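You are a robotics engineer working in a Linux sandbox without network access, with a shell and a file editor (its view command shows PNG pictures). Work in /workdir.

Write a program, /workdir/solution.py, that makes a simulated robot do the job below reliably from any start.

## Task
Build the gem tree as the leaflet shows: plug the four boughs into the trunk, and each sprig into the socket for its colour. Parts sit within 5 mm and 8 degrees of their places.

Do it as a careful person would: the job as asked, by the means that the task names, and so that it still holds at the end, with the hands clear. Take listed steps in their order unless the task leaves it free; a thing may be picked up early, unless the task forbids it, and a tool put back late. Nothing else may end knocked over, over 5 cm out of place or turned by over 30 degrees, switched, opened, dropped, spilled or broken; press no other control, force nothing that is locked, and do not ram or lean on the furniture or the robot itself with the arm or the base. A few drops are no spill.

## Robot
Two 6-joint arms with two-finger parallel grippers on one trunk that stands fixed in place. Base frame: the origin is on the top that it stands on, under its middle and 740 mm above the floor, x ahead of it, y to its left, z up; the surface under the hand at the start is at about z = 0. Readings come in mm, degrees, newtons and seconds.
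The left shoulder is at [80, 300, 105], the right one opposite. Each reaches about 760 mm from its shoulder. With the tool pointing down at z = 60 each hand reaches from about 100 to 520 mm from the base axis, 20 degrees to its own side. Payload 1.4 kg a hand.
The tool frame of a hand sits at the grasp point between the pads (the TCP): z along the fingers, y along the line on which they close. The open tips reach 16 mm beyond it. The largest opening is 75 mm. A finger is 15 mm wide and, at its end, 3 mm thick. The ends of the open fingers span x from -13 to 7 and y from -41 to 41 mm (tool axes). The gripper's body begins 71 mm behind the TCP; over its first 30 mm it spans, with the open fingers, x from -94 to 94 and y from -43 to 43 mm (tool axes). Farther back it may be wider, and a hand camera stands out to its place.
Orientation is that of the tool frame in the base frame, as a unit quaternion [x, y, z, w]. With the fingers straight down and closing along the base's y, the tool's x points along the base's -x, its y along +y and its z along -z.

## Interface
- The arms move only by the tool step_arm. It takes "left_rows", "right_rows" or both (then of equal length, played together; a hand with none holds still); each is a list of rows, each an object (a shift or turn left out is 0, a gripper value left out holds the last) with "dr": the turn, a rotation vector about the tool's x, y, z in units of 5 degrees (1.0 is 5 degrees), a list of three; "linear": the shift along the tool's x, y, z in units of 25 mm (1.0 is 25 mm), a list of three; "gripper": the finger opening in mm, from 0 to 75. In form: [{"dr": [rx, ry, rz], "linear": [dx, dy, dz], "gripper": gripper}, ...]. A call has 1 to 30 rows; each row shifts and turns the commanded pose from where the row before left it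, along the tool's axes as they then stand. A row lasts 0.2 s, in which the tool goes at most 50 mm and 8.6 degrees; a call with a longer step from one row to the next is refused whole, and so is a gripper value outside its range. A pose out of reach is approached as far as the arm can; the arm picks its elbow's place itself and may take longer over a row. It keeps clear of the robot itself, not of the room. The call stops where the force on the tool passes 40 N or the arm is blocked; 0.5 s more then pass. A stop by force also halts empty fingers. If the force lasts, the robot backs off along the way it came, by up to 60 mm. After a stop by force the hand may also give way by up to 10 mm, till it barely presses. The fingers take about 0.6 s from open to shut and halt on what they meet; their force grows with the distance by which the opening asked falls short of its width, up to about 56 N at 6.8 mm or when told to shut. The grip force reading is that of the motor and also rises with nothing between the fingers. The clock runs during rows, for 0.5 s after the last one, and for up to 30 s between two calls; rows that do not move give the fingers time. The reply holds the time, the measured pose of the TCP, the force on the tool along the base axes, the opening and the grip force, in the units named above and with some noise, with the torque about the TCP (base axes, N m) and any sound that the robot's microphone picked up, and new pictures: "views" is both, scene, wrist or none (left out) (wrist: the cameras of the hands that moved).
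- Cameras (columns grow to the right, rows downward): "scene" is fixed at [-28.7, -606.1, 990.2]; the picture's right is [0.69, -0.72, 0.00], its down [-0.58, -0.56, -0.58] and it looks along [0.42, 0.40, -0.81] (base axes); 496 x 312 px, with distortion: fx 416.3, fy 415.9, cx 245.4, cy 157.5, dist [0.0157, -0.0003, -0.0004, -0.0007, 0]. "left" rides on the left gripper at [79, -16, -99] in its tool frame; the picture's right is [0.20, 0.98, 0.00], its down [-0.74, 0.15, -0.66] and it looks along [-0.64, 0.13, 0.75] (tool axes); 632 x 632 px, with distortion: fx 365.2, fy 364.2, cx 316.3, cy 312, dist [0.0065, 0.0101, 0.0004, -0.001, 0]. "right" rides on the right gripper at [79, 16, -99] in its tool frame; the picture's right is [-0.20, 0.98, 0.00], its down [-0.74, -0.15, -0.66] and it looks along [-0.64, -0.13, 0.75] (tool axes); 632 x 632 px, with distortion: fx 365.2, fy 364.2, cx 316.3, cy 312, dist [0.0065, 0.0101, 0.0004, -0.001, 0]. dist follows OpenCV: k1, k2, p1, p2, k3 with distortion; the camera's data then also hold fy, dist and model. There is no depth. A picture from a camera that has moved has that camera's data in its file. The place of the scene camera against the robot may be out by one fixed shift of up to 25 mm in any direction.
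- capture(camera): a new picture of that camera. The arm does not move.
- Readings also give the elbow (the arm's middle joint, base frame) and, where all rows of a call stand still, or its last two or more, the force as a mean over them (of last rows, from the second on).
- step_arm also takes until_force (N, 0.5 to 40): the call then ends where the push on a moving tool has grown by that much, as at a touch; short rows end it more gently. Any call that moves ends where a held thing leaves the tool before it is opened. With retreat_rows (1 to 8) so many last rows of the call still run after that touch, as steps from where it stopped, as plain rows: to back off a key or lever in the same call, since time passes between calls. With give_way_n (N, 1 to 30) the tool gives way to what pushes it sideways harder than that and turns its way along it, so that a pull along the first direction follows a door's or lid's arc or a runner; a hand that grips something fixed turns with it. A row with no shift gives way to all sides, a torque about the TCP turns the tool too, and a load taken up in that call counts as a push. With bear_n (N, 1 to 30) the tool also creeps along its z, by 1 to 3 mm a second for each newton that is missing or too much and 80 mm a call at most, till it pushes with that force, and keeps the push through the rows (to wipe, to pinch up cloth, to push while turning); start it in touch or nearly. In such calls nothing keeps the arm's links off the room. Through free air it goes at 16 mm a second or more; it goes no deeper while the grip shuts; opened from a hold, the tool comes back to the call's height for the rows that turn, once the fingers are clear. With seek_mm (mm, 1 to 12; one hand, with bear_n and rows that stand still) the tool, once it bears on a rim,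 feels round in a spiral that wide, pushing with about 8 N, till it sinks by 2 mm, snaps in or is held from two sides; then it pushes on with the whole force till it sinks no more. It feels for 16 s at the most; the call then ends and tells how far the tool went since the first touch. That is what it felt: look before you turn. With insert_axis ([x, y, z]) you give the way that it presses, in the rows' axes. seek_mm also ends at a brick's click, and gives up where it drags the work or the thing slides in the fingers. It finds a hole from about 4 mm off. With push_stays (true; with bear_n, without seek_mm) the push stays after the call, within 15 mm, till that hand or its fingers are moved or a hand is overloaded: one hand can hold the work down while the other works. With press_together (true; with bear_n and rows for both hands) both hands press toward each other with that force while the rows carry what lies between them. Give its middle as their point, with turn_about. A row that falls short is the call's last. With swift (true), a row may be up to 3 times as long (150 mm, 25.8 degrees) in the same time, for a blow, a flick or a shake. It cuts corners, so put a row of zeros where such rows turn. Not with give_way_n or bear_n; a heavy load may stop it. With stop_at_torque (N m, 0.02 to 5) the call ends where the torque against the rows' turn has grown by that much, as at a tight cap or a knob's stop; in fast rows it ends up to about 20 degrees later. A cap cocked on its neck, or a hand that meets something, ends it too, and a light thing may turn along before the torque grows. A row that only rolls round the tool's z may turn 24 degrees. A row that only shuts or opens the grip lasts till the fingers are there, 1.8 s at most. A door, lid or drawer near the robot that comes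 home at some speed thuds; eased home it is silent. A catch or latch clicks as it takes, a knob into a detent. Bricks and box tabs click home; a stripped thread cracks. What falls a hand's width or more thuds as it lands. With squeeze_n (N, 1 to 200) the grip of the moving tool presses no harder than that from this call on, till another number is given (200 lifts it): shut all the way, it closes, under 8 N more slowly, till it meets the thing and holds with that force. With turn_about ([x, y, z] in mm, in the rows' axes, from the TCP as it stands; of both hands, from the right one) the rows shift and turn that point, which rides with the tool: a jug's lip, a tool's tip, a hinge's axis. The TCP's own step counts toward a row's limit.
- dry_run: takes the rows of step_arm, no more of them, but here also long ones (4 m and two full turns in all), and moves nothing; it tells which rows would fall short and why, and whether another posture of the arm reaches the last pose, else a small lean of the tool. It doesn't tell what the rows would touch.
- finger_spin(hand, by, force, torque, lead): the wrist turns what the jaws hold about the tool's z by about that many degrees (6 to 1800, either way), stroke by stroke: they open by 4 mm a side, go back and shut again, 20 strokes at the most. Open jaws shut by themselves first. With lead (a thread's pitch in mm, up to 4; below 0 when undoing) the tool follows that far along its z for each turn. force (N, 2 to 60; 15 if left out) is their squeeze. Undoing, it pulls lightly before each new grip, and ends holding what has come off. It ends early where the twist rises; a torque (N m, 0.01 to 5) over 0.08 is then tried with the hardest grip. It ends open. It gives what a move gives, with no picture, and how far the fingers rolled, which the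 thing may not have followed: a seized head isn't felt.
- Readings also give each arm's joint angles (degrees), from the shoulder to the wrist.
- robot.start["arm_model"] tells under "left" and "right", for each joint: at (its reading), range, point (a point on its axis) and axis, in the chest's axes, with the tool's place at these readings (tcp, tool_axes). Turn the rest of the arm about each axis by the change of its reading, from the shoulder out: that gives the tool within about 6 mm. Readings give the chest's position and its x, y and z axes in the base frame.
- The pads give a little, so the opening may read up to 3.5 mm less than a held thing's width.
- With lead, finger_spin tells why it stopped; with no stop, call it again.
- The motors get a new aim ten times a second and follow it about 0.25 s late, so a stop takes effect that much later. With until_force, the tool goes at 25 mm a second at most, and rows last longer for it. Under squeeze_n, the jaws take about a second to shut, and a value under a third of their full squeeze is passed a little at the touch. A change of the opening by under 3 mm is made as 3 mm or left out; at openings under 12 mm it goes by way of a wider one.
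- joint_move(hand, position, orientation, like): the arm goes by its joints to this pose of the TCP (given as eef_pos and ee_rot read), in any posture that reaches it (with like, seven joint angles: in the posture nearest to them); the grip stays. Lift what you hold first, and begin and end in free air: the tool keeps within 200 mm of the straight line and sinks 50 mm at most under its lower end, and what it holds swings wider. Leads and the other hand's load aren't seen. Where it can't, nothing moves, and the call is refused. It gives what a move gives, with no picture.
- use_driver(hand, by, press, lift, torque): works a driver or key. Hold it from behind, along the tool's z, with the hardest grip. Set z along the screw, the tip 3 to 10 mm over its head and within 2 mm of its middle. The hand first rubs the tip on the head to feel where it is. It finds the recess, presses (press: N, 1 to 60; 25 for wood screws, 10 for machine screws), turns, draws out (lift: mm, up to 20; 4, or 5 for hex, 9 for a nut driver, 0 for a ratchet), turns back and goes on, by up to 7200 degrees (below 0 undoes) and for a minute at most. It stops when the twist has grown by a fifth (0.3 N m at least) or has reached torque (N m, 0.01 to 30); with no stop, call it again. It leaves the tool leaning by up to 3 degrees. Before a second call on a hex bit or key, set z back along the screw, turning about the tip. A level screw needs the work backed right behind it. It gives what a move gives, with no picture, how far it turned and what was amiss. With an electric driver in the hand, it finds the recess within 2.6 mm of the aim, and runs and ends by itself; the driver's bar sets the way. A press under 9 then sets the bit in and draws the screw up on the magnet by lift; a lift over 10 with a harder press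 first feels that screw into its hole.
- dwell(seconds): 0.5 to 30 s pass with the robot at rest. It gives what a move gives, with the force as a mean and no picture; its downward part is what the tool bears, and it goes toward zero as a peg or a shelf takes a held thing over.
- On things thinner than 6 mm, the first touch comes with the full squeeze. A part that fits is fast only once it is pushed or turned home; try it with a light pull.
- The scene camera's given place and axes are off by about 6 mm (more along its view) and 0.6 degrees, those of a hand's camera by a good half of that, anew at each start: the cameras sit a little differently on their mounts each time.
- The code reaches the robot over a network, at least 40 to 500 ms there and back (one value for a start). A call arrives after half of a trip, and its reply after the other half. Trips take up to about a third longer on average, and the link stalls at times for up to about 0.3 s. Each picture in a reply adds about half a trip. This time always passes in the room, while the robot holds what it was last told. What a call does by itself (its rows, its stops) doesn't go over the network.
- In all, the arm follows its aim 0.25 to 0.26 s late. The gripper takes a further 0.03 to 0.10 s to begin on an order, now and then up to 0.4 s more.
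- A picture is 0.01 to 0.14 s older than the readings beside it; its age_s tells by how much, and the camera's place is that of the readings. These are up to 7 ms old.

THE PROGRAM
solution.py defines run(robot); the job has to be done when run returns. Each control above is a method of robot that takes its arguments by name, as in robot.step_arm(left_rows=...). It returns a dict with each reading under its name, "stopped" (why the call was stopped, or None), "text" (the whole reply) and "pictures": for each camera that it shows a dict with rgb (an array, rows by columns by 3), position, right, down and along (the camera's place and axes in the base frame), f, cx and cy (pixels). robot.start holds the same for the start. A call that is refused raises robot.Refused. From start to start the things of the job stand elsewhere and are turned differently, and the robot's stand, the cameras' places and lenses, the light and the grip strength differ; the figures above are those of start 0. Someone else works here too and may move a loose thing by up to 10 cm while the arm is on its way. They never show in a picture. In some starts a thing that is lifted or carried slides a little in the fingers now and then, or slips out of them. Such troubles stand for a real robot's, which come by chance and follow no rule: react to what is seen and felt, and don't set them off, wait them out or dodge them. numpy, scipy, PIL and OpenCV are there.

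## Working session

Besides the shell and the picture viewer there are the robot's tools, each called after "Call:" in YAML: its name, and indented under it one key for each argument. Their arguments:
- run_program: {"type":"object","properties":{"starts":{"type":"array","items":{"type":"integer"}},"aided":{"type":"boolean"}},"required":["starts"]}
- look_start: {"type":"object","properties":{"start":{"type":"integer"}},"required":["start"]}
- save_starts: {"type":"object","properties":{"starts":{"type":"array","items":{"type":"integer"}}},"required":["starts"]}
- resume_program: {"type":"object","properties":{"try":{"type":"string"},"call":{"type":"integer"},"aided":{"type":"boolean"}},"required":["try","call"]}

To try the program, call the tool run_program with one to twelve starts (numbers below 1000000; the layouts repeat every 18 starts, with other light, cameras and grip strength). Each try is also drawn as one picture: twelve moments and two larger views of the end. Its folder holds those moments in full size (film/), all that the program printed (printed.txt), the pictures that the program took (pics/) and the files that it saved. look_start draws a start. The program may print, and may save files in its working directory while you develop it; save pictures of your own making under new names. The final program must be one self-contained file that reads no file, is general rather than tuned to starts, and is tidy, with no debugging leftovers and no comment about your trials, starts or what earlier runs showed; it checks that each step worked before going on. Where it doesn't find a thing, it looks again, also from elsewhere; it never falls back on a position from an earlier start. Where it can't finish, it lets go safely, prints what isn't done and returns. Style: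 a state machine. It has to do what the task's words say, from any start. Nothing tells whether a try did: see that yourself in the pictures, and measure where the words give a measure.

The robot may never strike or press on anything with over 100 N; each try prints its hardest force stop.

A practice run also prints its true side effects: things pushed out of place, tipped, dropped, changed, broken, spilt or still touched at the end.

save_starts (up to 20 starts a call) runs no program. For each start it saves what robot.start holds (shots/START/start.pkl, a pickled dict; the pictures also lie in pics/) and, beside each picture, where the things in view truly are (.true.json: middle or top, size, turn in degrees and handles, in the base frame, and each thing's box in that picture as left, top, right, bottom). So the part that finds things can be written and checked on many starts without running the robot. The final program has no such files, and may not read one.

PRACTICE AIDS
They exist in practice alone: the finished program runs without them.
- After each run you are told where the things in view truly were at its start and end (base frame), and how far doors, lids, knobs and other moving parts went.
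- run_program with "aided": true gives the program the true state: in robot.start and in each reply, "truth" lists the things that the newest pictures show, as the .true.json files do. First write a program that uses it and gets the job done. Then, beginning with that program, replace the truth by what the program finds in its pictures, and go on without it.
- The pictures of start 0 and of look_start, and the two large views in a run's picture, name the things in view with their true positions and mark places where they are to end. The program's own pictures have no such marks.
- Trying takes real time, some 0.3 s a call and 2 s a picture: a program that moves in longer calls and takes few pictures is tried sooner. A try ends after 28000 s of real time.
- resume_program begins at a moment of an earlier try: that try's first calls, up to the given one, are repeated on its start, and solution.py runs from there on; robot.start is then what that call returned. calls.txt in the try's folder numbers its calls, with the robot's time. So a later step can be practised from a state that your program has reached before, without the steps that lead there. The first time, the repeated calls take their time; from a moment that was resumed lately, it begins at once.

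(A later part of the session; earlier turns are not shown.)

```bash
cd /workdir && cat src/a_base.py src/b_parts.py src/c_see.py
```

```text
"""Builds the gem tree: four boughs into the trunk, then each sprig into the cup for its colour.

The hand cameras match solid models of the parts to their pictures.  One Kalman filter holds
the places of all things together with the errors of the arms and of the camera mounts.
A planner picks arm, grip and path for each part, and a state machine does and checks each step.
Units are mm, degrees and newtons; poses are 4 x 4 matrices in the base frame.
"""
import itertools
from types import SimpleNamespace

import cv2
import numpy as np
from numpy.linalg import inv, norm
from scipy import ndimage
from scipy.optimize import linear_sum_assignment
from scipy.sparse.csgraph import dijkstra
from scipy.spatial import ConvexHull
from scipy.spatial.distance import cdist
from scipy.spatial.transform import Rotation

RNG = np.random.default_rng(0)
X, Y, Z = 0, 1, 2


# ---------------------------------------------------------------- poses

def shift(x=0.0, y=0.0, z=0.0):
    x, y, z = np.broadcast_arrays(x, y, z)
    pose = np.tile(np.eye(4), x.shape + (1, 1))
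    pose[..., X, 3], pose[..., Y, 3], pose[..., Z, 3] = x, y, z
    return pose


def turn(axis, degrees):
    angle = np.radians(degrees)
    pose = np.tile(np.eye(4), angle.shape + (1, 1))
    i, j = (axis + 1) % 3, (axis + 2) % 3
    pose[..., i, i] = pose[..., j, j] = np.cos(angle)
    pose[..., j, i], pose[..., i, j] = np.sin(angle), -np.sin(angle)
    return pose


def to_pose(vector):
    """The pose of a shift and a rotation vector."""
    vector = np.asarray(vector, float)
    pose = np.tile(np.eye(4), vector.shape[:-1] + (1, 1))
    pose[..., :3, :3] = Rotation.from_rotvec(np.radians(vector[..., 3:])).as_matrix()
    pose[..., :3, 3] = vector[..., :3]
    return pose


def to_vector(pose):
    rotation = np.degrees(Rotation.from_matrix(pose[..., :3, :3]).as_rotvec())
    return np.concatenate([pose[..., :3, 3], rotation], -1)


def carry(pose, points):
    return np.asarray(points, float) @ pose[..., :3, :3].swapaxes(-1, -2) + pose[..., None, :3, 3]


def twists(axes, origin):
    """Columns: how the world moves for a shift along, and a turn about, each of these axes."""
    x, y, z = np.radians(origin)
    out = np.zeros((6, 6))
    out[:3, :3] = out[3:, 3:] = axes
    out[:3, 3:] = np.array([[0, -z, y], [z, 0, -x], [-y, x, 0]]) @ axes
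    return out


def angle_between(a, b):
    return np.degrees(np.arccos(np.clip(np.sum(a * b, -1) / (norm(a, axis=-1) * norm(b, axis=-1)), -1, 1)))


def grid(*ranges):
    return np.array(list(itertools.product(*ranges)), float)


# ---------------------------------------------------------------- the arms' kinematics

SIDE = {"right": 1, "left": -1}
JOINT_AXES = (Z, Y, Y, Y, X, Z)
JOINT_LOW = np.array([-147.0, -87, 21, -87, 3, -117])
JOINT_HIGH = np.array([172.0, 117, 174, 87, 177, 117])
LINKS = shift([60, 20, 0, -60, 0, 0, 44], 0, [105, 0, 264, 245, 74, 0, 166.3])
CAMERA = {"right": to_pose([79, 16, -100, -29.5, -36.27, 96.8]),
          "left": to_pose([79, -16, -100, -34.3, -27.96, 74.7])}


def joint_signs(hand):
    side = SIDE[hand]
    return np.array([side, 1, 1, 1, side, side])


def joint_frames(hand, joints):
    """The frames of the six joints and of the tool."""
    angles = (np.asarray(joints, float) - [0, 0, 0, 0, 90, 0]) * joint_signs(hand)
    frames = [shift(y=-300 * SIDE[hand])]
    for k, axis in enumerate(JOINT_AXES):
        frames.append(frames[-1] @ LINKS[k] @ turn(axis, angles[..., k]))
    return frames[1:] + [frames[-1] @ LINKS[6]]


def tool_pose(hand, joints):
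    return joint_frames(hand, joints)[-1]


def joint_twists(hand, frames):
    columns = [twists(f[:3, :3], f[:3, 3])[:, 3 + axis] for f, axis in zip(frames, JOINT_AXES)]
    return np.array(columns).T * joint_signs(hand)


def point_slopes(hand, joints, point=(0, 0, 0)):
    """How far a point of the tool moves for a degree of each joint."""
    frames = joint_frames(hand, joints)
    return (inv(twists(np.eye(3), carry(frames[-1], [point])[0])) @ joint_twists(hand, frames))[:3]


def solve_joints(hand, pose):
    """The joint angles for a tool pose, NaN where the arm is too short."""
    mirror = np.diag([1.0, SIDE[hand], 1, 1])
    wrist = inv(LINKS[0]) @ shift(y=300) @ mirror @ pose @ mirror @ inv(LINKS[6])
    swing = np.degrees(np.arctan2(wrist[..., Y, 3], wrist[..., X, 3]))
    wrist = turn(Z, -swing) @ wrist
    pitch = np.arctan2(wrist[..., X, Z], wrist[..., Z, Z]) % (2 * np.pi)
    out = wrist[..., X, 3] - LINKS[1, X, 3] - LINKS[4, Z, 3] * np.sin(pitch)
    up = wrist[..., Z, 3] - LINKS[4, Z, 3] * np.cos(pitch)
    upper, fore = LINKS[2, Z, 3], norm(LINKS[3, :3, 3])
    cosine = (out ** 2 + up ** 2 - upper ** 2 - fore ** 2) / (2 * upper * fore)
    bend = np.arccos(np.where(abs(cosine) < 1, cosine, np.nan))
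    shoulder = np.arctan2(out, up) - np.arctan2(fore * np.sin(bend), upper + fore * np.cos(bend))
    elbow = bend - np.arctan2(LINKS[3, X, 3], LINKS[3, Z, 3])
    yaw = np.arccos(np.clip(wrist[..., Y, Z], -1, 1))
    roll = np.arctan2(wrist[..., Y, X], wrist[..., Y, Y])
    return np.stack([swing, *np.degrees([shoulder, elbow, pitch - shoulder - elbow, yaw, roll])], -1)


def gravity_torques(hand, frames):
    """N m on each joint from the weight of the links beyond it."""
    masses = [(1, 1.2, (0, 0, 132)), (2, 1.0, (-30, 0, 122)), (3, 0.46, (-40, 0, 74)),
              (4, 0.35, (0, 0, 15)), (4, 0.6, (0, 0, 70))]
    moves, torques = joint_twists(hand, frames), np.zeros(6)
    for link, mass, centre in masses:
        rise = moves[Z] + np.cross(np.radians(moves[3:].T), carry(frames[link], [centre])[0])[:, Z]
        torques[:link + 1] -= np.degrees(mass * 9.81e-3 * rise[:link + 1])
    return torques


# ---------------------------------------------------------------- solid models of the parts and the hand

BRASS, COPPER, WOOD, HOLE, DARK, TABLE, GREEN, PURPLE, ORANGE, RED, YELLOW, ANY_GEM, OTHER = range(13)
GEMS = {GREEN: "green", PURPLE: "purple", ORANGE: "orange", RED: "red", YELLOW: "yellow"}

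CUP = np.array([5.0, 20.0])                       # radius, height
SOCKET = np.array([5.95, 24.0])                   # half width, height
SQUARE_PEG = np.array([3.3, 19.5])                # half width, length
SQUARE_COLLAR = np.array([5.8, 4.2])
ROUND_PEG = np.array([2.33, 15.2])
ROUND_COLLAR = np.array([4.75, 2.7, 2.5, 5.1])    # radius and height of its rim, then of its cone
BALL = np.array([19.5, 13.0, 32.0])               # radius, half height, height of its middle over the collar

# A bough's frame lies under its collar, x toward its tip.  Limbs are rows of x, y, z and radius.
BOUGH_CUPS = {"long": np.array([[53.6, 32, 46.1], [99.6, 0, 36.6]]),
              "short": np.array([[38.0, 31, 47.5], [82.9, 0, 37.4]])}
MAIN_LIMB = {"long": np.array([[0.5, 0, 8.4, 4.5], [3.5, 0, 15.7, 4.3], [12.2, 0, 20.2, 4.5], [32.6, 2.4, 19.3, 4],
                               [53, 3.3, 15.9, 3.4], [83.2, 0, 8.2, 3.3], [99.4, 0, 13.4, 2.9]]),
             "short": np.array([[0.0, 0, 8.6, 3.9], [0.8, 0, 12.8, 3.8], [10.2, 0, 19.7, 4.3], [24, 1.3, 20.7, 3.5],
                                [45.4, 2.6, 15.8, 3.5], [64.5, 0.3, 10.2, 3.3], [81.4, 0, 13.6, 2.6]])}
SIDE_LIMB = {"long": np.array([[27, 0.6, 21.8, 3.3], [38.1, 15.8, 20.6, 3], [46.7, 27.2, 19.4, 2.5], [53.4, 32, 23.5, 2.3]]),
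             "short": np.array([[21, 0, 20.3, 3.2], [28, 11.3, 22.4, 2.8], [33, 24.8, 20.3, 2.5], [37.7, 31.3, 24.7, 2.3]])}
BOUGH_SAG = {"long": 3.6, "short": 3.0}

TRUNK_SOCKETS = np.array([[23.0, 0, 98], [0, 23, 140]])
TRUNK_TOP = np.array([0.0, 0, 200])
TRUNK_STEM = np.array([[0.0, 0, 36, 8], [0, 0, 68, 9], [0, 0, 108, 7], [0, 0, 148, 4.5], [0, 0, 176, 3]])
TRUNK_ARMS = np.array([[[4.0, 0, 48, 4.2], [15.4, 0, 57.5, 4.7], [21, 0, 66, 3.7]],
                       [[0.0, 5, 91, 4], [0, 16, 100, 4.2], [0, 22, 109, 2.9]]])
STONE = np.array([90.0, 72.0, 33.0])

BOARD_TOP = np.array([24.3, 21.8])                # the boughs' board, the sprigs' board
BOARD_HALF = np.array([[140.6, 65.8], [137.8, 74.7]])
BOUGH_HOLES = np.array([[-122.7, 49.1], [-40.9, -44.6], [40.9, 49.1], [122.7, -44.6]])
SPRIG_HOLES = np.array([(61.0 * i, 60.0 * j) for i in range(-2, 3) for j in range(-1, 2) if i * j != -2])

# Sections of a finger in tool axes: z, then x and thickness of its front edge, then those of its back edge.
FINGER = np.array([[14.2, 6.05, 2.5, -5.65, 0.2], [-11, 6.4, 6.7, -26.8, 8.3], [-35, 6.25, 16.3, -43, 19],
                   [-51, 5.9, 23.5, -77, 21.6], [-68, -0.8, 29.4, -96, 18]])


def piece(points, material, sigma, ground=0.0):
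    """A convex piece of a thing; sigma tells how true its outline is (mm), None if it is not to be matched.
    Ground pieces are drawn beneath all others, the one with the larger number first."""
    return SimpleNamespace(points=np.asarray(points, float), material=material, sigma=sigma, ground=ground)


def lathe(profile, at=(0, 0, 0), sides=20):
    """Points of a solid whose profile is a list of radius and height."""
    angles = (np.arange(sides) + 0.5) * 2 * np.pi / sides
    grow = np.sqrt(2) if sides == 4 else 1
    return np.array([[r * grow * np.cos(a), r * grow * np.sin(a), z] for r, z in profile for a in angles]) + at


def tube(size, top, sides=20):
    return lathe([(size[0], 0), (size[0], -size[1])], top, sides)


def peg(size, sides=20):
    return lathe([(size[0], 0), (size[0], 0.8 - size[1]), (size[0] - 0.7, -size[1])], sides=sides)


def oval(radius, height):
    return [(radius * np.cos(a), height * np.sin(a)) for a in np.radians([-72, -45, -15, 15, 45, 72])]


def limb(rows, sigma):
    sphere = lathe(oval(1, 1), sides=8)
    return [piece(np.vstack([a[:3] + a[3] * sphere, b[:3] + b[3] * sphere]), COPPER, sigma)
            for a, b in zip(rows, rows[1:])]


def box(low, high):
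    return grid(*zip(low, high))


def beads(shape):
    """Spheres, as rows of x, y, z and radius, that fill a shape but for its ground pieces."""
    rows = []
    for part in shape:
        middle = part.points.mean(0)
        if part.material >= GREEN:
            rows += [[*centre, BALL[1] + 0.5] for centre in lathe([(BALL[0] - BALL[1] + 1, 0)], middle, 7)]
        elif not part.ground:
            offsets = part.points - middle
            axis = np.linalg.svd(offsets, full_matrices=False)[2][0]
            radius = norm(np.cross(offsets, axis), axis=1).max()
            half = max(np.ptp(offsets @ axis) / 2 - 0.7 * radius, 0)
            rows += [[*(middle + t * axis), radius] for t in np.linspace(-half, half, int(1.8 + half / 3.5))]
    return np.reshape(rows, (-1, 4))


def carry_beads(pose, rows):
    centres = carry(pose, rows[:, :3])
    return np.concatenate([centres, np.broadcast_to(rows[:, 3:], centres.shape[:-1] + (1,))], -1)


def bough_cups(kind):
    side, tip = BOUGH_CUPS[kind]
    return np.array([side, side * [1, -1, 1], tip])


def bough_shape(kind):
    """The pieces of a bough; as in a sprig, the peg comes first."""
    return ([piece(peg(SQUARE_PEG, 4), BRASS, 0.1), piece(tube(SQUARE_COLLAR, (0, 0, SQUARE_COLLAR[1]), 4), BRASS, 0.15)]
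            + [piece(tube(CUP, top), BRASS, 0.1) for top in bough_cups(kind)]
            + limb(MAIN_LIMB[kind], 0.7) + limb(SIDE_LIMB[kind], 0.7) + limb(SIDE_LIMB[kind] * [1, -1, 1, 1], 0.7))


def sprig_shape(colour):
    rim, rim_top, cone, cone_top = ROUND_COLLAR
    return [piece(peg(ROUND_PEG), BRASS, 0.1), piece(lathe([(rim, 0), (rim, rim_top), (cone, cone_top)]), BRASS, 0.12),
            piece(lathe([(2.3, cone_top), (2.3, BALL[2] - BALL[1] + 2)], sides=10), COPPER, 1.0),
            piece(lathe(oval(*BALL[:2]), (0, 0, BALL[2]), 14), colour, 3.0)]


def trunk_shape():
    stone = lathe([(0.9, 0), (1, 0.3), (0.9, 0.75), (0.55, 1)]) * STONE
    pieces = [piece(stone, DARK, 8.0, ground=1), piece(tube(CUP, TRUNK_TOP), BRASS, 0.1)] + limb(TRUNK_STEM, 2.5)
    for side in (1, -1):
        pieces += [piece(tube(SOCKET, top * [side, side, 1], 4), BRASS, 0.1) for top in TRUNK_SOCKETS]
        for arm in TRUNK_ARMS:
            pieces += limb(arm * [side, side, 1, 1], 1.5)
    return pieces


def board_shape(index):
    rim = [corner for side in (1, -1) for t in np.linspace(-1, 1, 17) for corner in ((t, side), (side, t))]
    points = [[*(BOARD_HALF[index] * xy), z] for xy in rim for z in (0, BOARD_TOP[index])]
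    holes, radius, sides = ((BOUGH_HOLES, 3.8, 4), (SPRIG_HOLES, 2.8, 12))[index]
    mouths = [lathe([(radius, BOARD_TOP[index])], (*hole, 0), sides) for hole in holes]
    return [piece(points, WOOD, 0.5, ground=1)] + [piece(mouth, HOLE, 0.2, ground=0.5) for mouth in mouths]


def hand_shape(opening):
    """The fingers, the blades first, and the gripper's body, in tool axes."""
    sections = np.array([[(front, 0, z), (front, wide, z), (back, 0, z), (back, thin, z)]
                         for z, front, wide, back, thin in FINGER]) + [0, opening / 2, 0]
    fingers = [piece(np.vstack(sections[k:k + 2]) * [1, side, 1], DARK, 0.25 if k == 0 else None)
               for k in range(len(sections) - 1) for side in (1, -1)]
    half = max(opening / 2 + 26, 43)
    return fingers + [piece(box((-88, -half, -82), (3, half, -67)), DARK, None),
                      piece(box((-88, -43, -110), (3, 43, -82)), DARK, None)]


# ---------------------------------------------------------------- pictures

class Eye:
    """Tells materials by their tints: log red over green, log green over blue and log brightness.
    The camera's colour cast is read from the table, which in turn is known by the gripper's grey."""

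    TABLE_TINT = np.array([-0.22, 0.10])
    COLOURS = [(BRASS, (58, 98), (0.74, 9)), (BRASS, (68, 98), (0.36, 9)), (COPPER, (10, 45), (0.34, 9)),
               (WOOD, (46, 66), (0.22, 0.68)), (GREEN, (120, 162), (0.45, 9)), (PURPLE, (-85, -35), (0.38, 9)),
               (ORANGE, (20, 60), (0.72, 9)), (RED, (-20, 13), (0.5, 9)), (YELLOW, (70, 95), (0.6, 9))]

    def __init__(self):
        self.casts = []

    def tints(self, rgb):
        red, green, blue = cv2.split(np.log(cv2.GaussianBlur(rgb.astype(np.float32), (0, 0), 0.7) + 4))
        tints = np.dstack([red - green, green - blue, np.maximum(red, green) - np.float32(np.log(100))])
        cast = np.median(self.casts, 0) if self.casts else np.median(tints[540:620, 220:420, :2], (0, 1))
        spots = cv2.blur(tints[:460], (5, 5))[::4, ::4, :2].reshape(-1, 2) - self.TABLE_TINT
        table = spots[norm(spots - cast, axis=1) < 0.12]
        if len(table) > 1000:
            self.casts.append(np.median(table, 0))
            cast = np.median(self.casts, 0)
        return tints - np.append(cast, 0).astype(np.float32)

    def material_maps(self, rgb):
        """For each material, how well each pixel suits it, from 0 to 255."""
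        u, v, light = cv2.split(self.tints(rgb))
        hue, depth = np.degrees(np.arctan2(v, u)), np.hypot(u, v)

        def within(values, low, high, edge):
            return np.clip(np.minimum(values - low, high - values) / edge + 0.5, 0, 1)

        maps = np.zeros((OTHER,) + u.shape, np.float32)
        for material, hues, depths in self.COLOURS:
            maps[material] = np.maximum(maps[material], within(hue, *hues, 7) * within(depth, *depths, 0.13))
        maps[DARK] = within(depth, -1, 0.15, 0.08) * within(light, -9, 0.25, 0.4)
        maps[TABLE] = within(np.hypot(u - self.TABLE_TINT[0], v - self.TABLE_TINT[1]), -1, 0.11, 0.08)
        for gem in GEMS:
            maps[gem] = np.minimum(cv2.GaussianBlur(maps[gem], (0, 0), 3) * 3, 1)
        maps[HOLE] = within(cv2.blur(light, (25, 25)) - light, 0.22, 9, 0.25)
        maps[ANY_GEM] = maps[list(GEMS)].max(0)
        return (255 * maps).astype(np.uint8)


class View:
    """A hand camera's picture without distortion, with a map of each material's likelihood."""

    def __init__(self, picture, eye):
        self.focal = np.array([picture["f"], picture["fy"]])
        self.centre = np.array([picture["cx"], picture["cy"]])
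        lens = np.array([[self.focal[0], 0, self.centre[0]], [0, self.focal[1], self.centre[1]], [0, 0, 1]])
        self.size = np.array(picture["rgb"].shape[1::-1])
        warp = cv2.initUndistortRectifyMap(lens, np.array(picture["dist"], float), None, lens, tuple(self.size), cv2.CV_32FC1)
        self.rgb = cv2.remap(np.ascontiguousarray(picture["rgb"], np.uint8), *warp, cv2.INTER_CUBIC,
                             borderMode=cv2.BORDER_REPLICATE)
        self.maps = eye.material_maps(self.rgb)
        self.blurred = {0: self.maps}

    def project(self, points):
        """Pixels of points given in the camera's axes."""
        return points[..., :2] / np.maximum(points[..., 2:], 1) * self.focal + self.centre

    def inside(self, pixels, margin=0):
        return ((pixels >= margin) & (pixels <= self.size - 1 - margin)).all(-1)

    def at(self, image, pixels):
        cells = np.clip(np.rint(pixels), 0, self.size - 1).astype(int)
        return image[cells[..., 1], cells[..., 0]]

    def material(self, materials, pixels, blur=0):
        """How likely the materials are at the pixels, which are a table of places."""
        if blur not in self.blurred:
            self.blurred[blur] = np.array([cv2.convertScaleAbs(cv2.GaussianBlur(m, (0, 0), blur), alpha=1.5) for m in self.maps])
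        pixels = np.clip(pixels, 0, self.size - 1).astype(np.float32)
        rows = pixels[..., 1] + (materials * self.size[1]).astype(np.float32)
        return cv2.remap(self.blurred[blur].reshape(-1, self.size[0]), pixels[..., 0], rows, cv2.INTER_LINEAR) / np.float32(255)


class Sketch:
    """Things drawn as a camera should see them, and points along their visible outlines."""

    def __init__(self, view, camera, things):
        self.view = view
        self.ids = np.zeros(view.size[::-1], np.uint16)
        drawn, to_camera = [], inv(camera)
        for index, (pose, shape) in enumerate(things):
            pose = to_camera @ pose
            for number, part in shape:
                points = carry(pose, part.points)
                near = np.flatnonzero(points[:, Z] > 12)
                pixels = view.project(points[near]).astype(np.float32)
                if len(near) < 4 or (pixels.max(0) < 0).any() or (pixels.min(0) > view.size).any():
                    continue
                hull = cv2.convexHull(pixels, returnPoints=False)[:, 0]
                depth = norm(points.mean(0)) + 2000 * part.ground
                drawn.append((depth, index, number, part, points[near[hull]], pixels[hull]))
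        drawn.sort(key=lambda item: -item[0])
        for k, item in enumerate(drawn):
            cv2.fillConvexPoly(self.ids, np.rint(item[-1] * 8).astype(np.int32), k + 1, shift=3)
        self.owners = np.array([-1] + [item[1] for item in drawn])
        self.numbers = np.array([-1] + [item[2] for item in drawn])
        self.materials = np.array([OTHER] + [item[3].material for item in drawn])
        self.grounds = np.array([0] + [item[3].ground for item in drawn]) > 0
        self.sigmas = np.array([0] + [item[3].sigma or 0 for item in drawn])
        self.trace([item[4:] for item in drawn])

    def trace(self, outlines):
        """Sets points along the outlines and keeps those that lie against another material."""
        view = self.view
        ids = np.repeat(np.arange(len(outlines)) + 1, [len(item[0]) for item in outlines])
        points, pixels = (np.concatenate(column) for column in zip(*outlines))
        following = np.where(np.roll(ids, -1) == ids, np.arange(len(ids)) + 1, np.searchsorted(ids, ids))
        sides = pixels[following] - pixels
        lengths = norm(sides, axis=1) + 1e-6
        spacing = np.maximum(np.bincount(ids, lengths) / 150, np.where(self.sigmas > 0.3, 5, 2.5))
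        counts = lengths / spacing[ids] * (self.sigmas[ids] > 0)
        ends = np.cumsum(counts)
        marks = np.arange(0.5, ends[-1])
        side = np.searchsorted(ends, marks)
        share = 1 - (ends[side] - marks) / counts[side]
        places = points[side] + share[:, None] * (points[following[side]] - points[side])
        spots, own = view.project(places), ids[side]
        normals = sides[side, ::-1] * [1, -1] / lengths[side, None]
        inner, outer = view.at(self.ids, spots - 1.5 * normals), view.at(self.ids, spots + 2.5 * normals)
        keep = view.inside(spots, 5) & (inner == own) & (outer < own) & (self.materials[outer] != self.materials[own])
        self.piece, self.points, self.pixels, self.normals = own[keep], places[keep], spots[keep], normals[keep]
        self.material, self.owner = self.materials[self.piece], self.owners[self.piece]
        self.scale = view.focal[0] / self.points[:, Z]
        self.weights = np.interp(self.sigmas[self.piece], [0.5, 0.7, 1.5], [1, 0.5, 0]) * np.minimum(self.scale / 1.2, 1) ** 2

    def find_edges(self, reach):
        """For each outline point, how far out the picture's edge lies (px) and whether there is one."""
        if not len(self.pixels):
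            return np.zeros(0), np.zeros(0, bool)
        view = self.view
        steps = np.arange(-reach - 3, reach + 4)
        lines = (self.pixels[:, None] + steps[:, None] * self.normals[:, None]).astype(np.float32)
        likely = view.material(self.material[:, None], lines)
        band = (likely[:, :-2] + likely[:, 1:-1] + likely[:, 2:]) / 3
        drop = band[:, :-4] - band[:, 4:]
        colours = cv2.remap(view.rgb, lines[..., 0], lines[..., 1], cv2.INTER_LINEAR).astype(np.float32)
        slope = norm(colours[:, 4:-2] - colours[:, 2:-4], axis=2)
        rough = (self.material == COPPER) | (self.material >= GREEN)
        slope = np.where(rough[:, None], np.maximum(drop, 0), slope) + 1e-6
        merit = np.maximum(drop, 0) * np.sqrt(slope) * np.exp(-0.5 * (steps[3:-3] / reach) ** 2)
        rows, best = np.arange(len(merit)), merit.argmax(1)
        found = (drop[rows, best] > 0.3) & (best > 0) & (best < 2 * reach)
        window = np.clip(best[:, None] + np.arange(-2, 3), 0, 2 * reach)
        weights = np.take_along_axis(slope, window, 1)
        weights = np.maximum(weights - 0.4 * weights.max(1, keepdims=True), 0)
        return (weights * window).sum(1) / weights.sum(1) - reach, found

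    def pixel_moves(self, camera):
        """How each outline point moves in the picture for a twist of its thing against the camera."""
        rays = np.zeros((len(self.points), 2, 3))
        rays[:, 0, 0] = rays[:, 1, 1] = 1
        rays[:, :, 2] = -self.points[:, :2] / self.points[:, 2:]
        along = self.scale[:, None, None] * rays @ camera[:3, :3].T
        return np.concatenate([along, np.radians(np.cross(carry(camera, self.points)[:, None], along))], 2)
```

```bash
cd /workdir && cat src/d_world.py
```

```text
# ---------------------------------------------------------------- what is known, and how surely

class Belief:
    """The state and covariance of one Kalman filter that all frames share."""

    def __init__(self):
        self.state, self.cov = np.zeros(0), np.zeros((0, 0))

    def add(self, sigmas):
        slot = slice(len(self.state), len(self.state) + len(sigmas))
        self.state, self.cov = np.pad(self.state, (0, len(sigmas))), np.pad(self.cov, (0, len(sigmas)))
        self.reset(slot, sigmas)
        return slot

    def reset(self, slot, sigmas):
        self.state[slot] = self.cov[slot] = self.cov[:, slot] = 0
        self.cov[slot, slot] = np.diag(np.square(sigmas))

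    def save(self):
        return self.state.copy(), self.cov.copy()

    def restore(self, saved):
        self.state, self.cov = saved[0].copy(), saved[1].copy()

    def measure(self, slopes, miss, sigma):
        """Takes in that a quantity, with these slopes over the state, is truly larger by a miss."""
        spread = self.cov @ slopes
        gain = spread / (slopes @ spread + sigma ** 2)
        self.state, self.cov = self.state + gain * miss, self.cov - np.outer(gain, spread)

    def informed(self, cov, information):
        """The covariance after a measurement."""
        cov = np.linalg.solve(np.eye(len(cov)) + cov @ information, cov)
        return (cov + cov.T) / 2


class Frame:
    """An uncertain pose that rides on a parent frame."""

    def __init__(self, belief, parent=None, anchor=np.eye(4), sigmas=np.zeros(6)):
        self.belief, self.parent, self.anchor = belief, parent, anchor
        self.slot = belief.add(sigmas)

    def base(self):
        return self.parent.pose() @ self.anchor if self.parent else self.anchor

    def pose(self):
        return self.base() @ to_pose(self.belief.state[self.slot])

    def own_moves(self):
        base = self.base()
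        return twists(base[:3, :3], carry(base, [self.belief.state[self.slot][:3]])[0])

    def moves(self):
        """The frame's twist for a change of each number of the state."""
        moves = self.parent.moves() if self.parent else np.zeros((6, len(self.belief.state)))
        moves[:, self.slot] = self.own_moves()
        return moves

    def put(self, parent, anchor, sigmas):
        """Forgets the pose and starts anew."""
        self.parent, self.anchor = parent, anchor
        self.belief.reset(self.slot, sigmas)

    def attach(self, parent):
        """Lets the frame ride on another parent from where it is now."""
        belief, pose, relative = self.belief, self.pose(), self.moves() - parent.moves()
        self.parent, self.anchor = parent, inv(parent.pose()) @ pose
        belief.state[self.slot] = 0
        change = np.eye(len(belief.state))
        change[self.slot] = inv(self.own_moves()) @ relative
        belief.cov = change @ belief.cov @ change.T

    def loosen(self, sigmas, about=None):
        """Allows for a shift and a turn in the axes of a pose, by default its own."""
        about = self.pose() if about is None else about
        spread = inv(self.own_moves()) @ twists(about[:3, :3], about[:3, 3]) * sigmas
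        self.belief.cov[self.slot, self.slot] += spread @ spread.T

    def point_moves(self, point, other):
        """How a point of this frame moves against another frame for a change of each number of the state."""
        return (inv(twists(np.eye(3), carry(self.pose(), [point])[0])) @ (self.moves() - other.moves()))[:3]

    def rides_on(self, other):
        return self is other or (self.parent is not None and self.parent.rides_on(other))


class Thing(Frame):
    """A frame with a shape.  While its place is unknown it has no parent."""

    def __init__(self, belief, name, shape, kind=None):
        super().__init__(belief)
        self.name, self.shape, self.kind, self.sort = name, shape, kind, kind
        self.beads, self.plugged = beads(shape), False

    def middle(self):
        """About where its weight acts, in its own frame."""
        return np.average(self.beads[:, :3], 0, self.beads[:, 3] ** 2)

    def known(self):
        return self.parent is not None and (not isinstance(self.parent, Thing) or self.parent.known())

    def drawn(self):
        return self.pose(), list(enumerate(self.shape))[self.plugged:]


class Hand(Thing):
    """The tool frame.  Each joint is truly off its reading by an offset, a give under gravity,
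    a play that depends on the way it last turned, and a rest that drifts as the arm moves."""

    ERROR_GUESS = np.concatenate([np.zeros(6), [0, 0.05, 0.05, 0.3, 1, 0], [-0.15] + [-0.03] * 5, np.zeros(6)])
    DRIFT = np.array([0.07, 0.06, 0.07, 0.1, 0.1, 0.1])
    ERROR_SIGMAS = np.concatenate([[1, 1.2, 1.2, 2, 2, 2], [0, 0.08, 0.08, 0.4, 0.7, 0], [0.1] * 6, DRIFT])

    def __init__(self, belief, name, stand):
        super().__init__(belief, name, [])
        self.errors = belief.add(self.ERROR_SIGMAS)
        self.foot = Frame(belief, stand, shift(60, -300 * SIDE[name]), [1, 1, 1, 0.1, 0.1, 0])
        self.camera = Frame(belief, self, CAMERA[name], [2.5, 2.5, 2.5, 0.5, 0.5, 0.5])
        self.eye, self.reading, self.mishaps = Eye(), None, []

    def known(self):
        return True

    def read(self, reading):
        """Takes joint angles, the ways that the joints last turned, and the opening."""
        if self.reading is not None:
            belief, drift = self.belief, slice(self.errors.stop - 6, self.errors.stop)
            kept = np.exp(-norm(reading.joints - self.reading.joints) / 25)
            belief.state[drift] *= kept
            belief.cov[drift] *= kept
            belief.cov[:, drift] *= kept
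            belief.cov[drift, drift] += np.diag(self.DRIFT ** 2) * (1 - kept ** 2)
        self.reading, self.shape = reading, hand_shape(reading.opening)
        self.effects = self.error_effects(reading.joints, reading.ways)

    def error_effects(self, joints, ways):
        torques = gravity_torques(self.name, joint_frames(self.name, joints))
        return np.hstack([np.eye(6), np.diag(torques), np.diag(ways), np.eye(6)])

    def joint_errors(self, effects):
        return effects @ (self.ERROR_GUESS + self.belief.state[self.errors])

    def joints(self):
        return self.reading.joints + self.joint_errors(self.effects)

    def limits(self):
        return np.array([JOINT_LOW, JOINT_HIGH]) + self.joint_errors(self.effects)

    def joint_room(self, joints):
        """Degrees left to the nearest joint limit."""
        low, high = self.limits()
        return np.nan_to_num(np.minimum(joints - low, high - joints).min(-1), nan=-99)

    def joints_for(self, poses):
        return solve_joints(self.name, inv(self.stand()) @ poses)

    def stand(self):
        """Takes poses from the arm's ideal kinematics to the base frame."""
        return self.foot.pose() @ inv(self.foot.anchor)

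    def pose(self):
        return self.stand() @ tool_pose(self.name, self.joints())

    def moves(self):
        moves = self.foot.moves()
        moves[:, self.errors] = joint_twists(self.name, self.stand() @ joint_frames(self.name, self.joints())) @ self.effects
        return moves


class Agreement(dict):
    """For each thing, how much of its outline is due in a picture and how much of that is there."""

    def due(self, things):
        return sum(self[thing][0] for thing in things if thing in self)

    def share(self, things):
        return sum(self[thing][1] for thing in things if thing in self) / (self.due(things) + 1)


class Matcher:
    """Fits the belief to one picture."""

    def __init__(self, view, things):
        self.view, self.hand, self.belief = view, view.hand, view.hand.belief
        self.things = [thing for thing in things if thing.known()] + [view.hand]

    def draw(self):
        self.hand.read(self.view.reading)
        self.camera = self.hand.camera.pose()
        self.sketch = Sketch(self.view, self.camera, [thing.drawn() for thing in self.things])
        return self.sketch

    def chosen(self, things):
        """Which outline points belong to these things."""
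        return np.isin(self.sketch.owner, [k for k, thing in enumerate(self.things) if thing in things])

    def family(self, head):
        return [thing for thing in self.things if thing is head or (thing.rides_on(head) and head is not self.hand)]

    def relative_moves(self, thing):
        return thing.moves() - self.hand.camera.moves()

    def fit(self, things):
        """Updates the belief from the outlines of these things; tells how unlikely the change was."""
        belief, (start, cov) = self.belief, self.belief.save()
        self.draw()
        rough_cov = cov
        for thing in things:
            rough_cov = self.seek(thing, [other for other in self.family(thing) if other in things], rough_cov)
        for reach in (7, 4, 3):
            information, pull = self.edge_pull(things, reach)
            pull += information @ (belief.state - start)
            belief.cov = belief.informed(cov, information)
            belief.state = start + belief.cov @ pull
            self.draw()
        change = belief.state - start
        return np.sqrt(max(change @ (pull - information @ change), 0))

    def seek(self, thing, family, cov):
        """Where a thing's place in the picture is unsure, tries many poses on blurred maps and takes the best."""
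        sketch, view = self.sketch, self.view
        mine = np.flatnonzero(self.chosen(family))
        if len(mine) < 25:
            return cov
        mine = RNG.permutation(mine)[:300]
        pose = thing.pose()
        to_world = twists(pose[:3, :3], pose[:3, 3])
        moves = inv(to_world) @ self.relative_moves(thing)
        prior = moves @ cov @ moves.T + 1e-4 * np.eye(6)
        shifts = sketch.pixel_moves(self.camera)[mine] @ to_world
        gram = np.einsum("nij,nik->jk", shifts, shifts) / len(mine)
        spread = np.sqrt(np.trace(gram @ prior))
        if spread < 2 or (spread > 25 and len(mine) < 60):
            return cov
        to_camera = inv(self.camera) @ pose
        points, normals = carry(inv(to_camera), sketch.points[mine]), sketch.normals[mine]
        material, scale = sketch.material[mine], sketch.scale[mine]
        sigmas = sketch.sigmas[sketch.piece[mine]] * scale
        tries = RNG.multivariate_normal(np.zeros(6), prior * 1.5, int(np.clip(150 * spread, 600, 4000)))
        for blur in [b for b in (8, 8, 8, 4, 4, 2, 2) if b < spread]:
            pixels = view.project(carry(to_camera @ to_pose(tries), points))
            inset = np.where(material <= COPPER, np.minimum(blur, 3 * scale), blur)
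            contrast = (view.material(material, pixels - inset[:, None] * normals, blur)
                        - view.material(material, pixels + 1.5 * blur * normals, blur)) * view.inside(pixels)
            weights = np.where(material <= COPPER, 1.5, 1) / (1 + (sigmas / blur) ** 2 / 4)
            merit = contrast @ weights * min(0.5, 100 / weights.sum()) - 0.5 * np.sum(tries @ inv(prior) * tries, 1)
            best = tries[np.argsort(-merit)[:30]]
            jitter = RNG.multivariate_normal(np.zeros(6), inv(3 * inv(prior) + gram / (0.5 * blur) ** 2), 570)
            tries = np.vstack([best, np.tile(best, (19, 1)) + jitter])
        self.belief.state += cov @ moves.T @ inv(prior) @ best[0]
        self.draw()
        return self.belief.informed(cov, moves.T @ gram @ moves)

    def edge_pull(self, things, reach):
        """The information in the edges found near the outlines, and their pull on the state."""
        sketch, size = self.sketch, len(self.belief.state)
        offsets, found = sketch.find_edges(reach)
        found &= self.chosen(things)
        slopes = np.einsum("ni,nij->nj", sketch.normals, sketch.pixel_moves(self.camera))
        truth = sketch.sigmas[sketch.piece] * sketch.scale
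        sigmas = np.sqrt(truth ** 2 + 0.5 ** 2 + (0.4 * (reach - 3)) ** 2)
        weights = 1 / (sigmas ** 2 + (offsets / 1.5) ** 2)
        rows = np.column_stack([slopes, offsets, sketch.normals, np.ones(len(offsets))])
        sums = np.zeros((len(self.things), 7, 7))
        for number in np.unique(sketch.piece[found]):
            mine = found & (sketch.piece == number)
            gram = rows[mine].T @ (weights[mine, None] * rows[mine])
            shared = gram[7:, 7:] + np.eye(3) / (np.array([0.15, 0.15, 0.3]) ** 2 + truth[mine].mean() ** 2 / 2)
            sums[sketch.owners[number]] += gram[:7, :7] - gram[:7, 7:] @ np.linalg.solve(shared, gram[7:, :7])
        information, pull = np.zeros((size, size)), np.zeros(size)
        for thing, gram in zip(self.things, sums):
            if gram.any():
                moves = self.relative_moves(thing)
                information += moves.T @ gram[:6, :6] @ moves
                pull += moves.T @ gram[:6, 6]
        return information, pull

    def agreement(self):
        sketch = self.sketch
        offsets, found = sketch.find_edges(4)
        truth = sketch.sigmas[sketch.piece]
        hits = found & (abs(offsets) < 1.3 + 1.5 * truth * sketch.scale)
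        due, seen = (np.bincount(sketch.owner, w, len(self.things)) for w in (sketch.weights, sketch.weights * hits))
        return Agreement(zip(self.things, np.column_stack([due, seen])))


class World:
    """All things of the job, and the ways to find them and to follow them."""

    GEM_COUNTS = (4, 2, 4, 2, 1)
    IN_HOLE = {"long": [0.3, 0.3, 0.2, 1, 0.7, 1.5], "short": [0.3, 0.3, 0.2, 1, 0.7, 1.5], "sprig": [0.3, 0.3, 0.2, 1, 1, 0]}

    def __init__(self):
        belief = self.belief = Belief()
        self.table = Frame(belief)
        stand = Frame(belief, anchor=shift(z=-2) @ turn(Y, -0.7), sigmas=[0, 0, 4, 0.8, 0.8, 0])
        self.hands = {name: Hand(belief, name, stand) for name in SIDE}
        self.trunk = Thing(belief, "trunk", trunk_shape())
        self.bough_board = Thing(belief, "board of boughs", board_shape(0))
        self.sprig_board = Thing(belief, "board of sprigs", board_shape(1))
        self.bases = [self.trunk, self.bough_board, self.sprig_board]
        self.boughs, self.sprigs = [], []
        for hole, kind, heading in zip(BOUGH_HOLES, ["long", "short"] * 2, [-90, 90] * 2):
            self.boughs.append(Thing(belief, f"{kind} bough", bough_shape(kind), kind))
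            self.plug(self.boughs[-1], self.bough_board, shift(*hole, BOARD_TOP[0]) @ turn(Z, heading))
        for hole in SPRIG_HOLES:
            self.sprigs.append(Thing(belief, "sprig", sprig_shape(ANY_GEM), "sprig"))
            self.plug(self.sprigs[-1], self.sprig_board, shift(*hole, BOARD_TOP[1]))
        self.things = self.bases + self.boughs + self.sprigs
        self.clutter = None
        self.colour_votes = np.zeros((len(self.sprigs), len(GEMS)))

    def plug(self, part, holder, seat):
        part.put(holder, seat @ turn(Y, BOUGH_SAG.get(part.kind, 0.0)), self.IN_HOLE[part.kind])
        part.plugged = True

    def family(self, head):
        return [thing for thing in self.things if thing.rides_on(head)]

    def observe(self, view, doubts=None):
        """Fits all things to a picture.  A thing that disagrees with it is given the leeway named in doubts
        and fitted again; if that doesn't help it is left out.  Tells the agreement, and what was left out."""
        belief, matcher = self.belief, Matcher(view, self.things)
        doubts = {**{base: ([40, 40, 0, 0, 0, 8], None) for base in self.bases}, **(doubts or {})}
        matcher.draw()
        sizes = {thing: matcher.chosen(matcher.family(thing)).sum() for thing in matcher.things}
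        things = sorted(matcher.things, key=lambda thing: (thing is not view.hand, -sizes[thing]))
        prior, missing = belief.save(), []
        surprise, agreement = matcher.fit(things), matcher.agreement()
        for thing in [thing for thing in things if thing in doubts]:
            family = [other for other in matcher.family(thing) if other in things]
            share = agreement.share(family)
            if agreement.due(family) < 25 or (share > (0.6 if thing in self.bases else 0.85) and surprise < 5):
                continue
            fitted = belief.save()
            belief.restore(prior)
            thing.loosen(*doubts[thing])
            loosened = belief.save()
            new_surprise, new = matcher.fit(things), matcher.agreement()
            gain = new.share(family) - share + 0.02 * max(surprise - max(new_surprise, 3), 0)
            if new.share(family) > 0.55 and new.due(family) > 0.5 * agreement.due(family) and gain > 0.12:
                prior, surprise, agreement = loosened, new_surprise, new
            elif share < 0.35:
                missing.append(thing)
                things = [other for other in things if other not in family]
                belief.restore(prior)
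                surprise, agreement = matcher.fit(things), matcher.agreement()
            else:
                belief.restore(fitted)
        agreement.sketch, agreement.missing = matcher.draw(), missing
        agreement.gems = self.gems_seen(matcher)
        view.camera = matcher.camera
        return agreement

    def learn_colours(self, gems):
        """Shares out the colours of the kit among the sprigs by all that was seen of them."""
        self.colour_votes += [gems.get(sprig, np.zeros(6))[1:] for sprig in self.sprigs]
        shares = self.colour_votes / (self.colour_votes.sum(1, keepdims=True) + 50)
        kit = np.repeat(list(GEMS), self.GEM_COUNTS)
        for sprig, k in zip(self.sprigs, linear_sum_assignment(-shares[:, kit - GREEN])[1]):
            sprig.sort, sprig.name, sprig.shape[-1].material = kit[k], f"{GEMS[kit[k]]} sprig", kit[k]

    def gems_seen(self, matcher):
        """For each sprig, the pixels due to its ball and how many of them show each colour."""
        sketch = matcher.sketch
        owners = np.where(sketch.materials >= GREEN, sketch.owners + 1, 0)[sketch.ids].ravel()
        layers = [None] + [matcher.view.maps[gem].ravel() / 255 for gem in GEMS]
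        counts = np.array([np.bincount(owners, layer, len(matcher.things) + 1)[1:] for layer in layers]).T
        return {thing: count for thing, count in zip(matcher.things, counts) if thing.kind == "sprig"}

    def probes(self, thing):
        """Points of a thing and of the table round it, with the materials that they should show."""
        points, materials = [], []
        for member in self.family(thing):
            local = inv(thing.pose()) @ member.pose()
            for part in member.shape[member.plugged:]:
                spots = [part.points.mean(0)]
                if part.material == HOLE:
                    continue
                if part.ground:
                    rim = part.points[RNG.integers(len(part.points), size=60)]
                    top = np.ones(30) * part.points[:, Z].max()
                    spots = np.column_stack([rim[:30, :2] * RNG.uniform(0.4, 0.9, (30, 1)), top])
                    points += list((rim[30:] * [1, 1, 0]) * (1 + 30 / norm(rim[30:, :2], axis=1, keepdims=True)))
                    materials += [TABLE] * 30
                points += list(carry(local, spots))
                materials += [part.material] * len(spots)
        chosen = RNG.permutation(len(points))
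        chosen = np.concatenate([chosen[np.array(materials)[chosen] == m][:20] for m in set(materials)])
        return np.array(points)[chosen], np.array(materials)[chosen]

    def likely_poses(self, thing, views, poses, blur):
        """Tries the poses against the pictures' colours, and gives the best few that differ."""
        thing.parent = None
        sights = []
        for view in views:
            sketch = Matcher(view, self.things).draw()
            free = (sketch.grounds | (sketch.owners < 0))[sketch.ids].astype(np.uint8)
            free = cv2.erode(free, np.ones((9, 9)))
            maps = np.array([cv2.GaussianBlur(m * free, (0, 0), blur) for m in view.maps])
            sights.append((view, inv(view.hand.camera.pose()), free, maps))
        points, materials = self.probes(thing)
        groups = np.array([(materials == m) / np.sum(materials == m) for m in set(materials)]).T

        def merit(poses):
            if len(poses) > 2000:
                return np.concatenate([merit(half) for half in np.array_split(poses, 2)])
            total, count = np.zeros((2, len(poses), len(points)))
            for view, to_camera, free, maps in sights:
                near = view.inside(view.project((to_camera @ poses)[:, :3, 3]), -200)
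                pixels = view.project(carry(to_camera @ poses[near], points))
                cells = np.clip(pixels, 0, view.size - 1).astype(int)
                valid = view.inside(pixels) * free[cells[..., 1], cells[..., 0]]
                total[near] += valid * np.sqrt(maps[materials, cells[..., 1], cells[..., 0]] / 255)
                count[near] += valid
            return np.log((total + 0.03) / (count + 0.3) @ groups + 0.02).sum(1)

        for step in (10, 5, 3):
            poses = np.repeat(poses[np.argsort(-merit(poses))[:150]], 10, 0)
            x, y, heading = RNG.normal(0, step, (3, len(poses)))
            poses = shift(*(poses[:, :2, 3].T + [x, y])) @ turn(Z, 0.7 * heading) @ shift(*-poses[:, :2, 3].T) @ poses
        poses, best = poses[np.argsort(-merit(poses))], []
        while len(poses) and len(best) < 4:
            best.append(poses[0])
            poses = poses[norm(carry(poses, points) - carry(poses[0], points), axis=2).mean(1) > 25]
        return best

    def find(self, thing, views, poses, sigmas, blur):
        """Looks for a thing near these poses in these pictures; tells whether its outline was found."""
        before, best, best_merit = self.belief.save(), None, 0
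        for pose in self.likely_poses(thing, views, poses, blur):
            self.belief.restore(before)
            thing.put(self.table, pose, sigmas)
            family, matchers = self.family(thing), [Matcher(view, self.things) for view in views]
            matchers.sort(key=lambda matcher: -matcher.draw().weights[matcher.chosen(family)].sum())
            counts = np.zeros(2)
            for matcher in matchers[:3]:
                matcher.fit([matcher.hand] + family)
                counts += sum(matcher.agreement()[member] for member in family)
            merit = counts[1] - 0.55 * counts[0] - 10
            if merit > best_merit:
                best, best_merit = (pose, self.belief.save()), merit
        self.belief.restore(best[1] if best else before)
        thing.parent, thing.anchor = (self.table, best[0]) if best else (None, np.eye(4))
        return thing.known()

    def find_base(self, base, views):
        spots = grid(range(0, 720, 25), range(-850, 600, 25), range(0, 360, 20))
        for other in self.bases:
            if other.known() and other is not base:
                spots = spots[norm(spots[:, :2] - other.pose()[:2, 3], axis=1) > 120]
        x, y, heading = spots.T
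        return self.find(base, views, shift(x, y) @ turn(Z, heading), [15, 15, 0, 0, 0, 7], 5)
```

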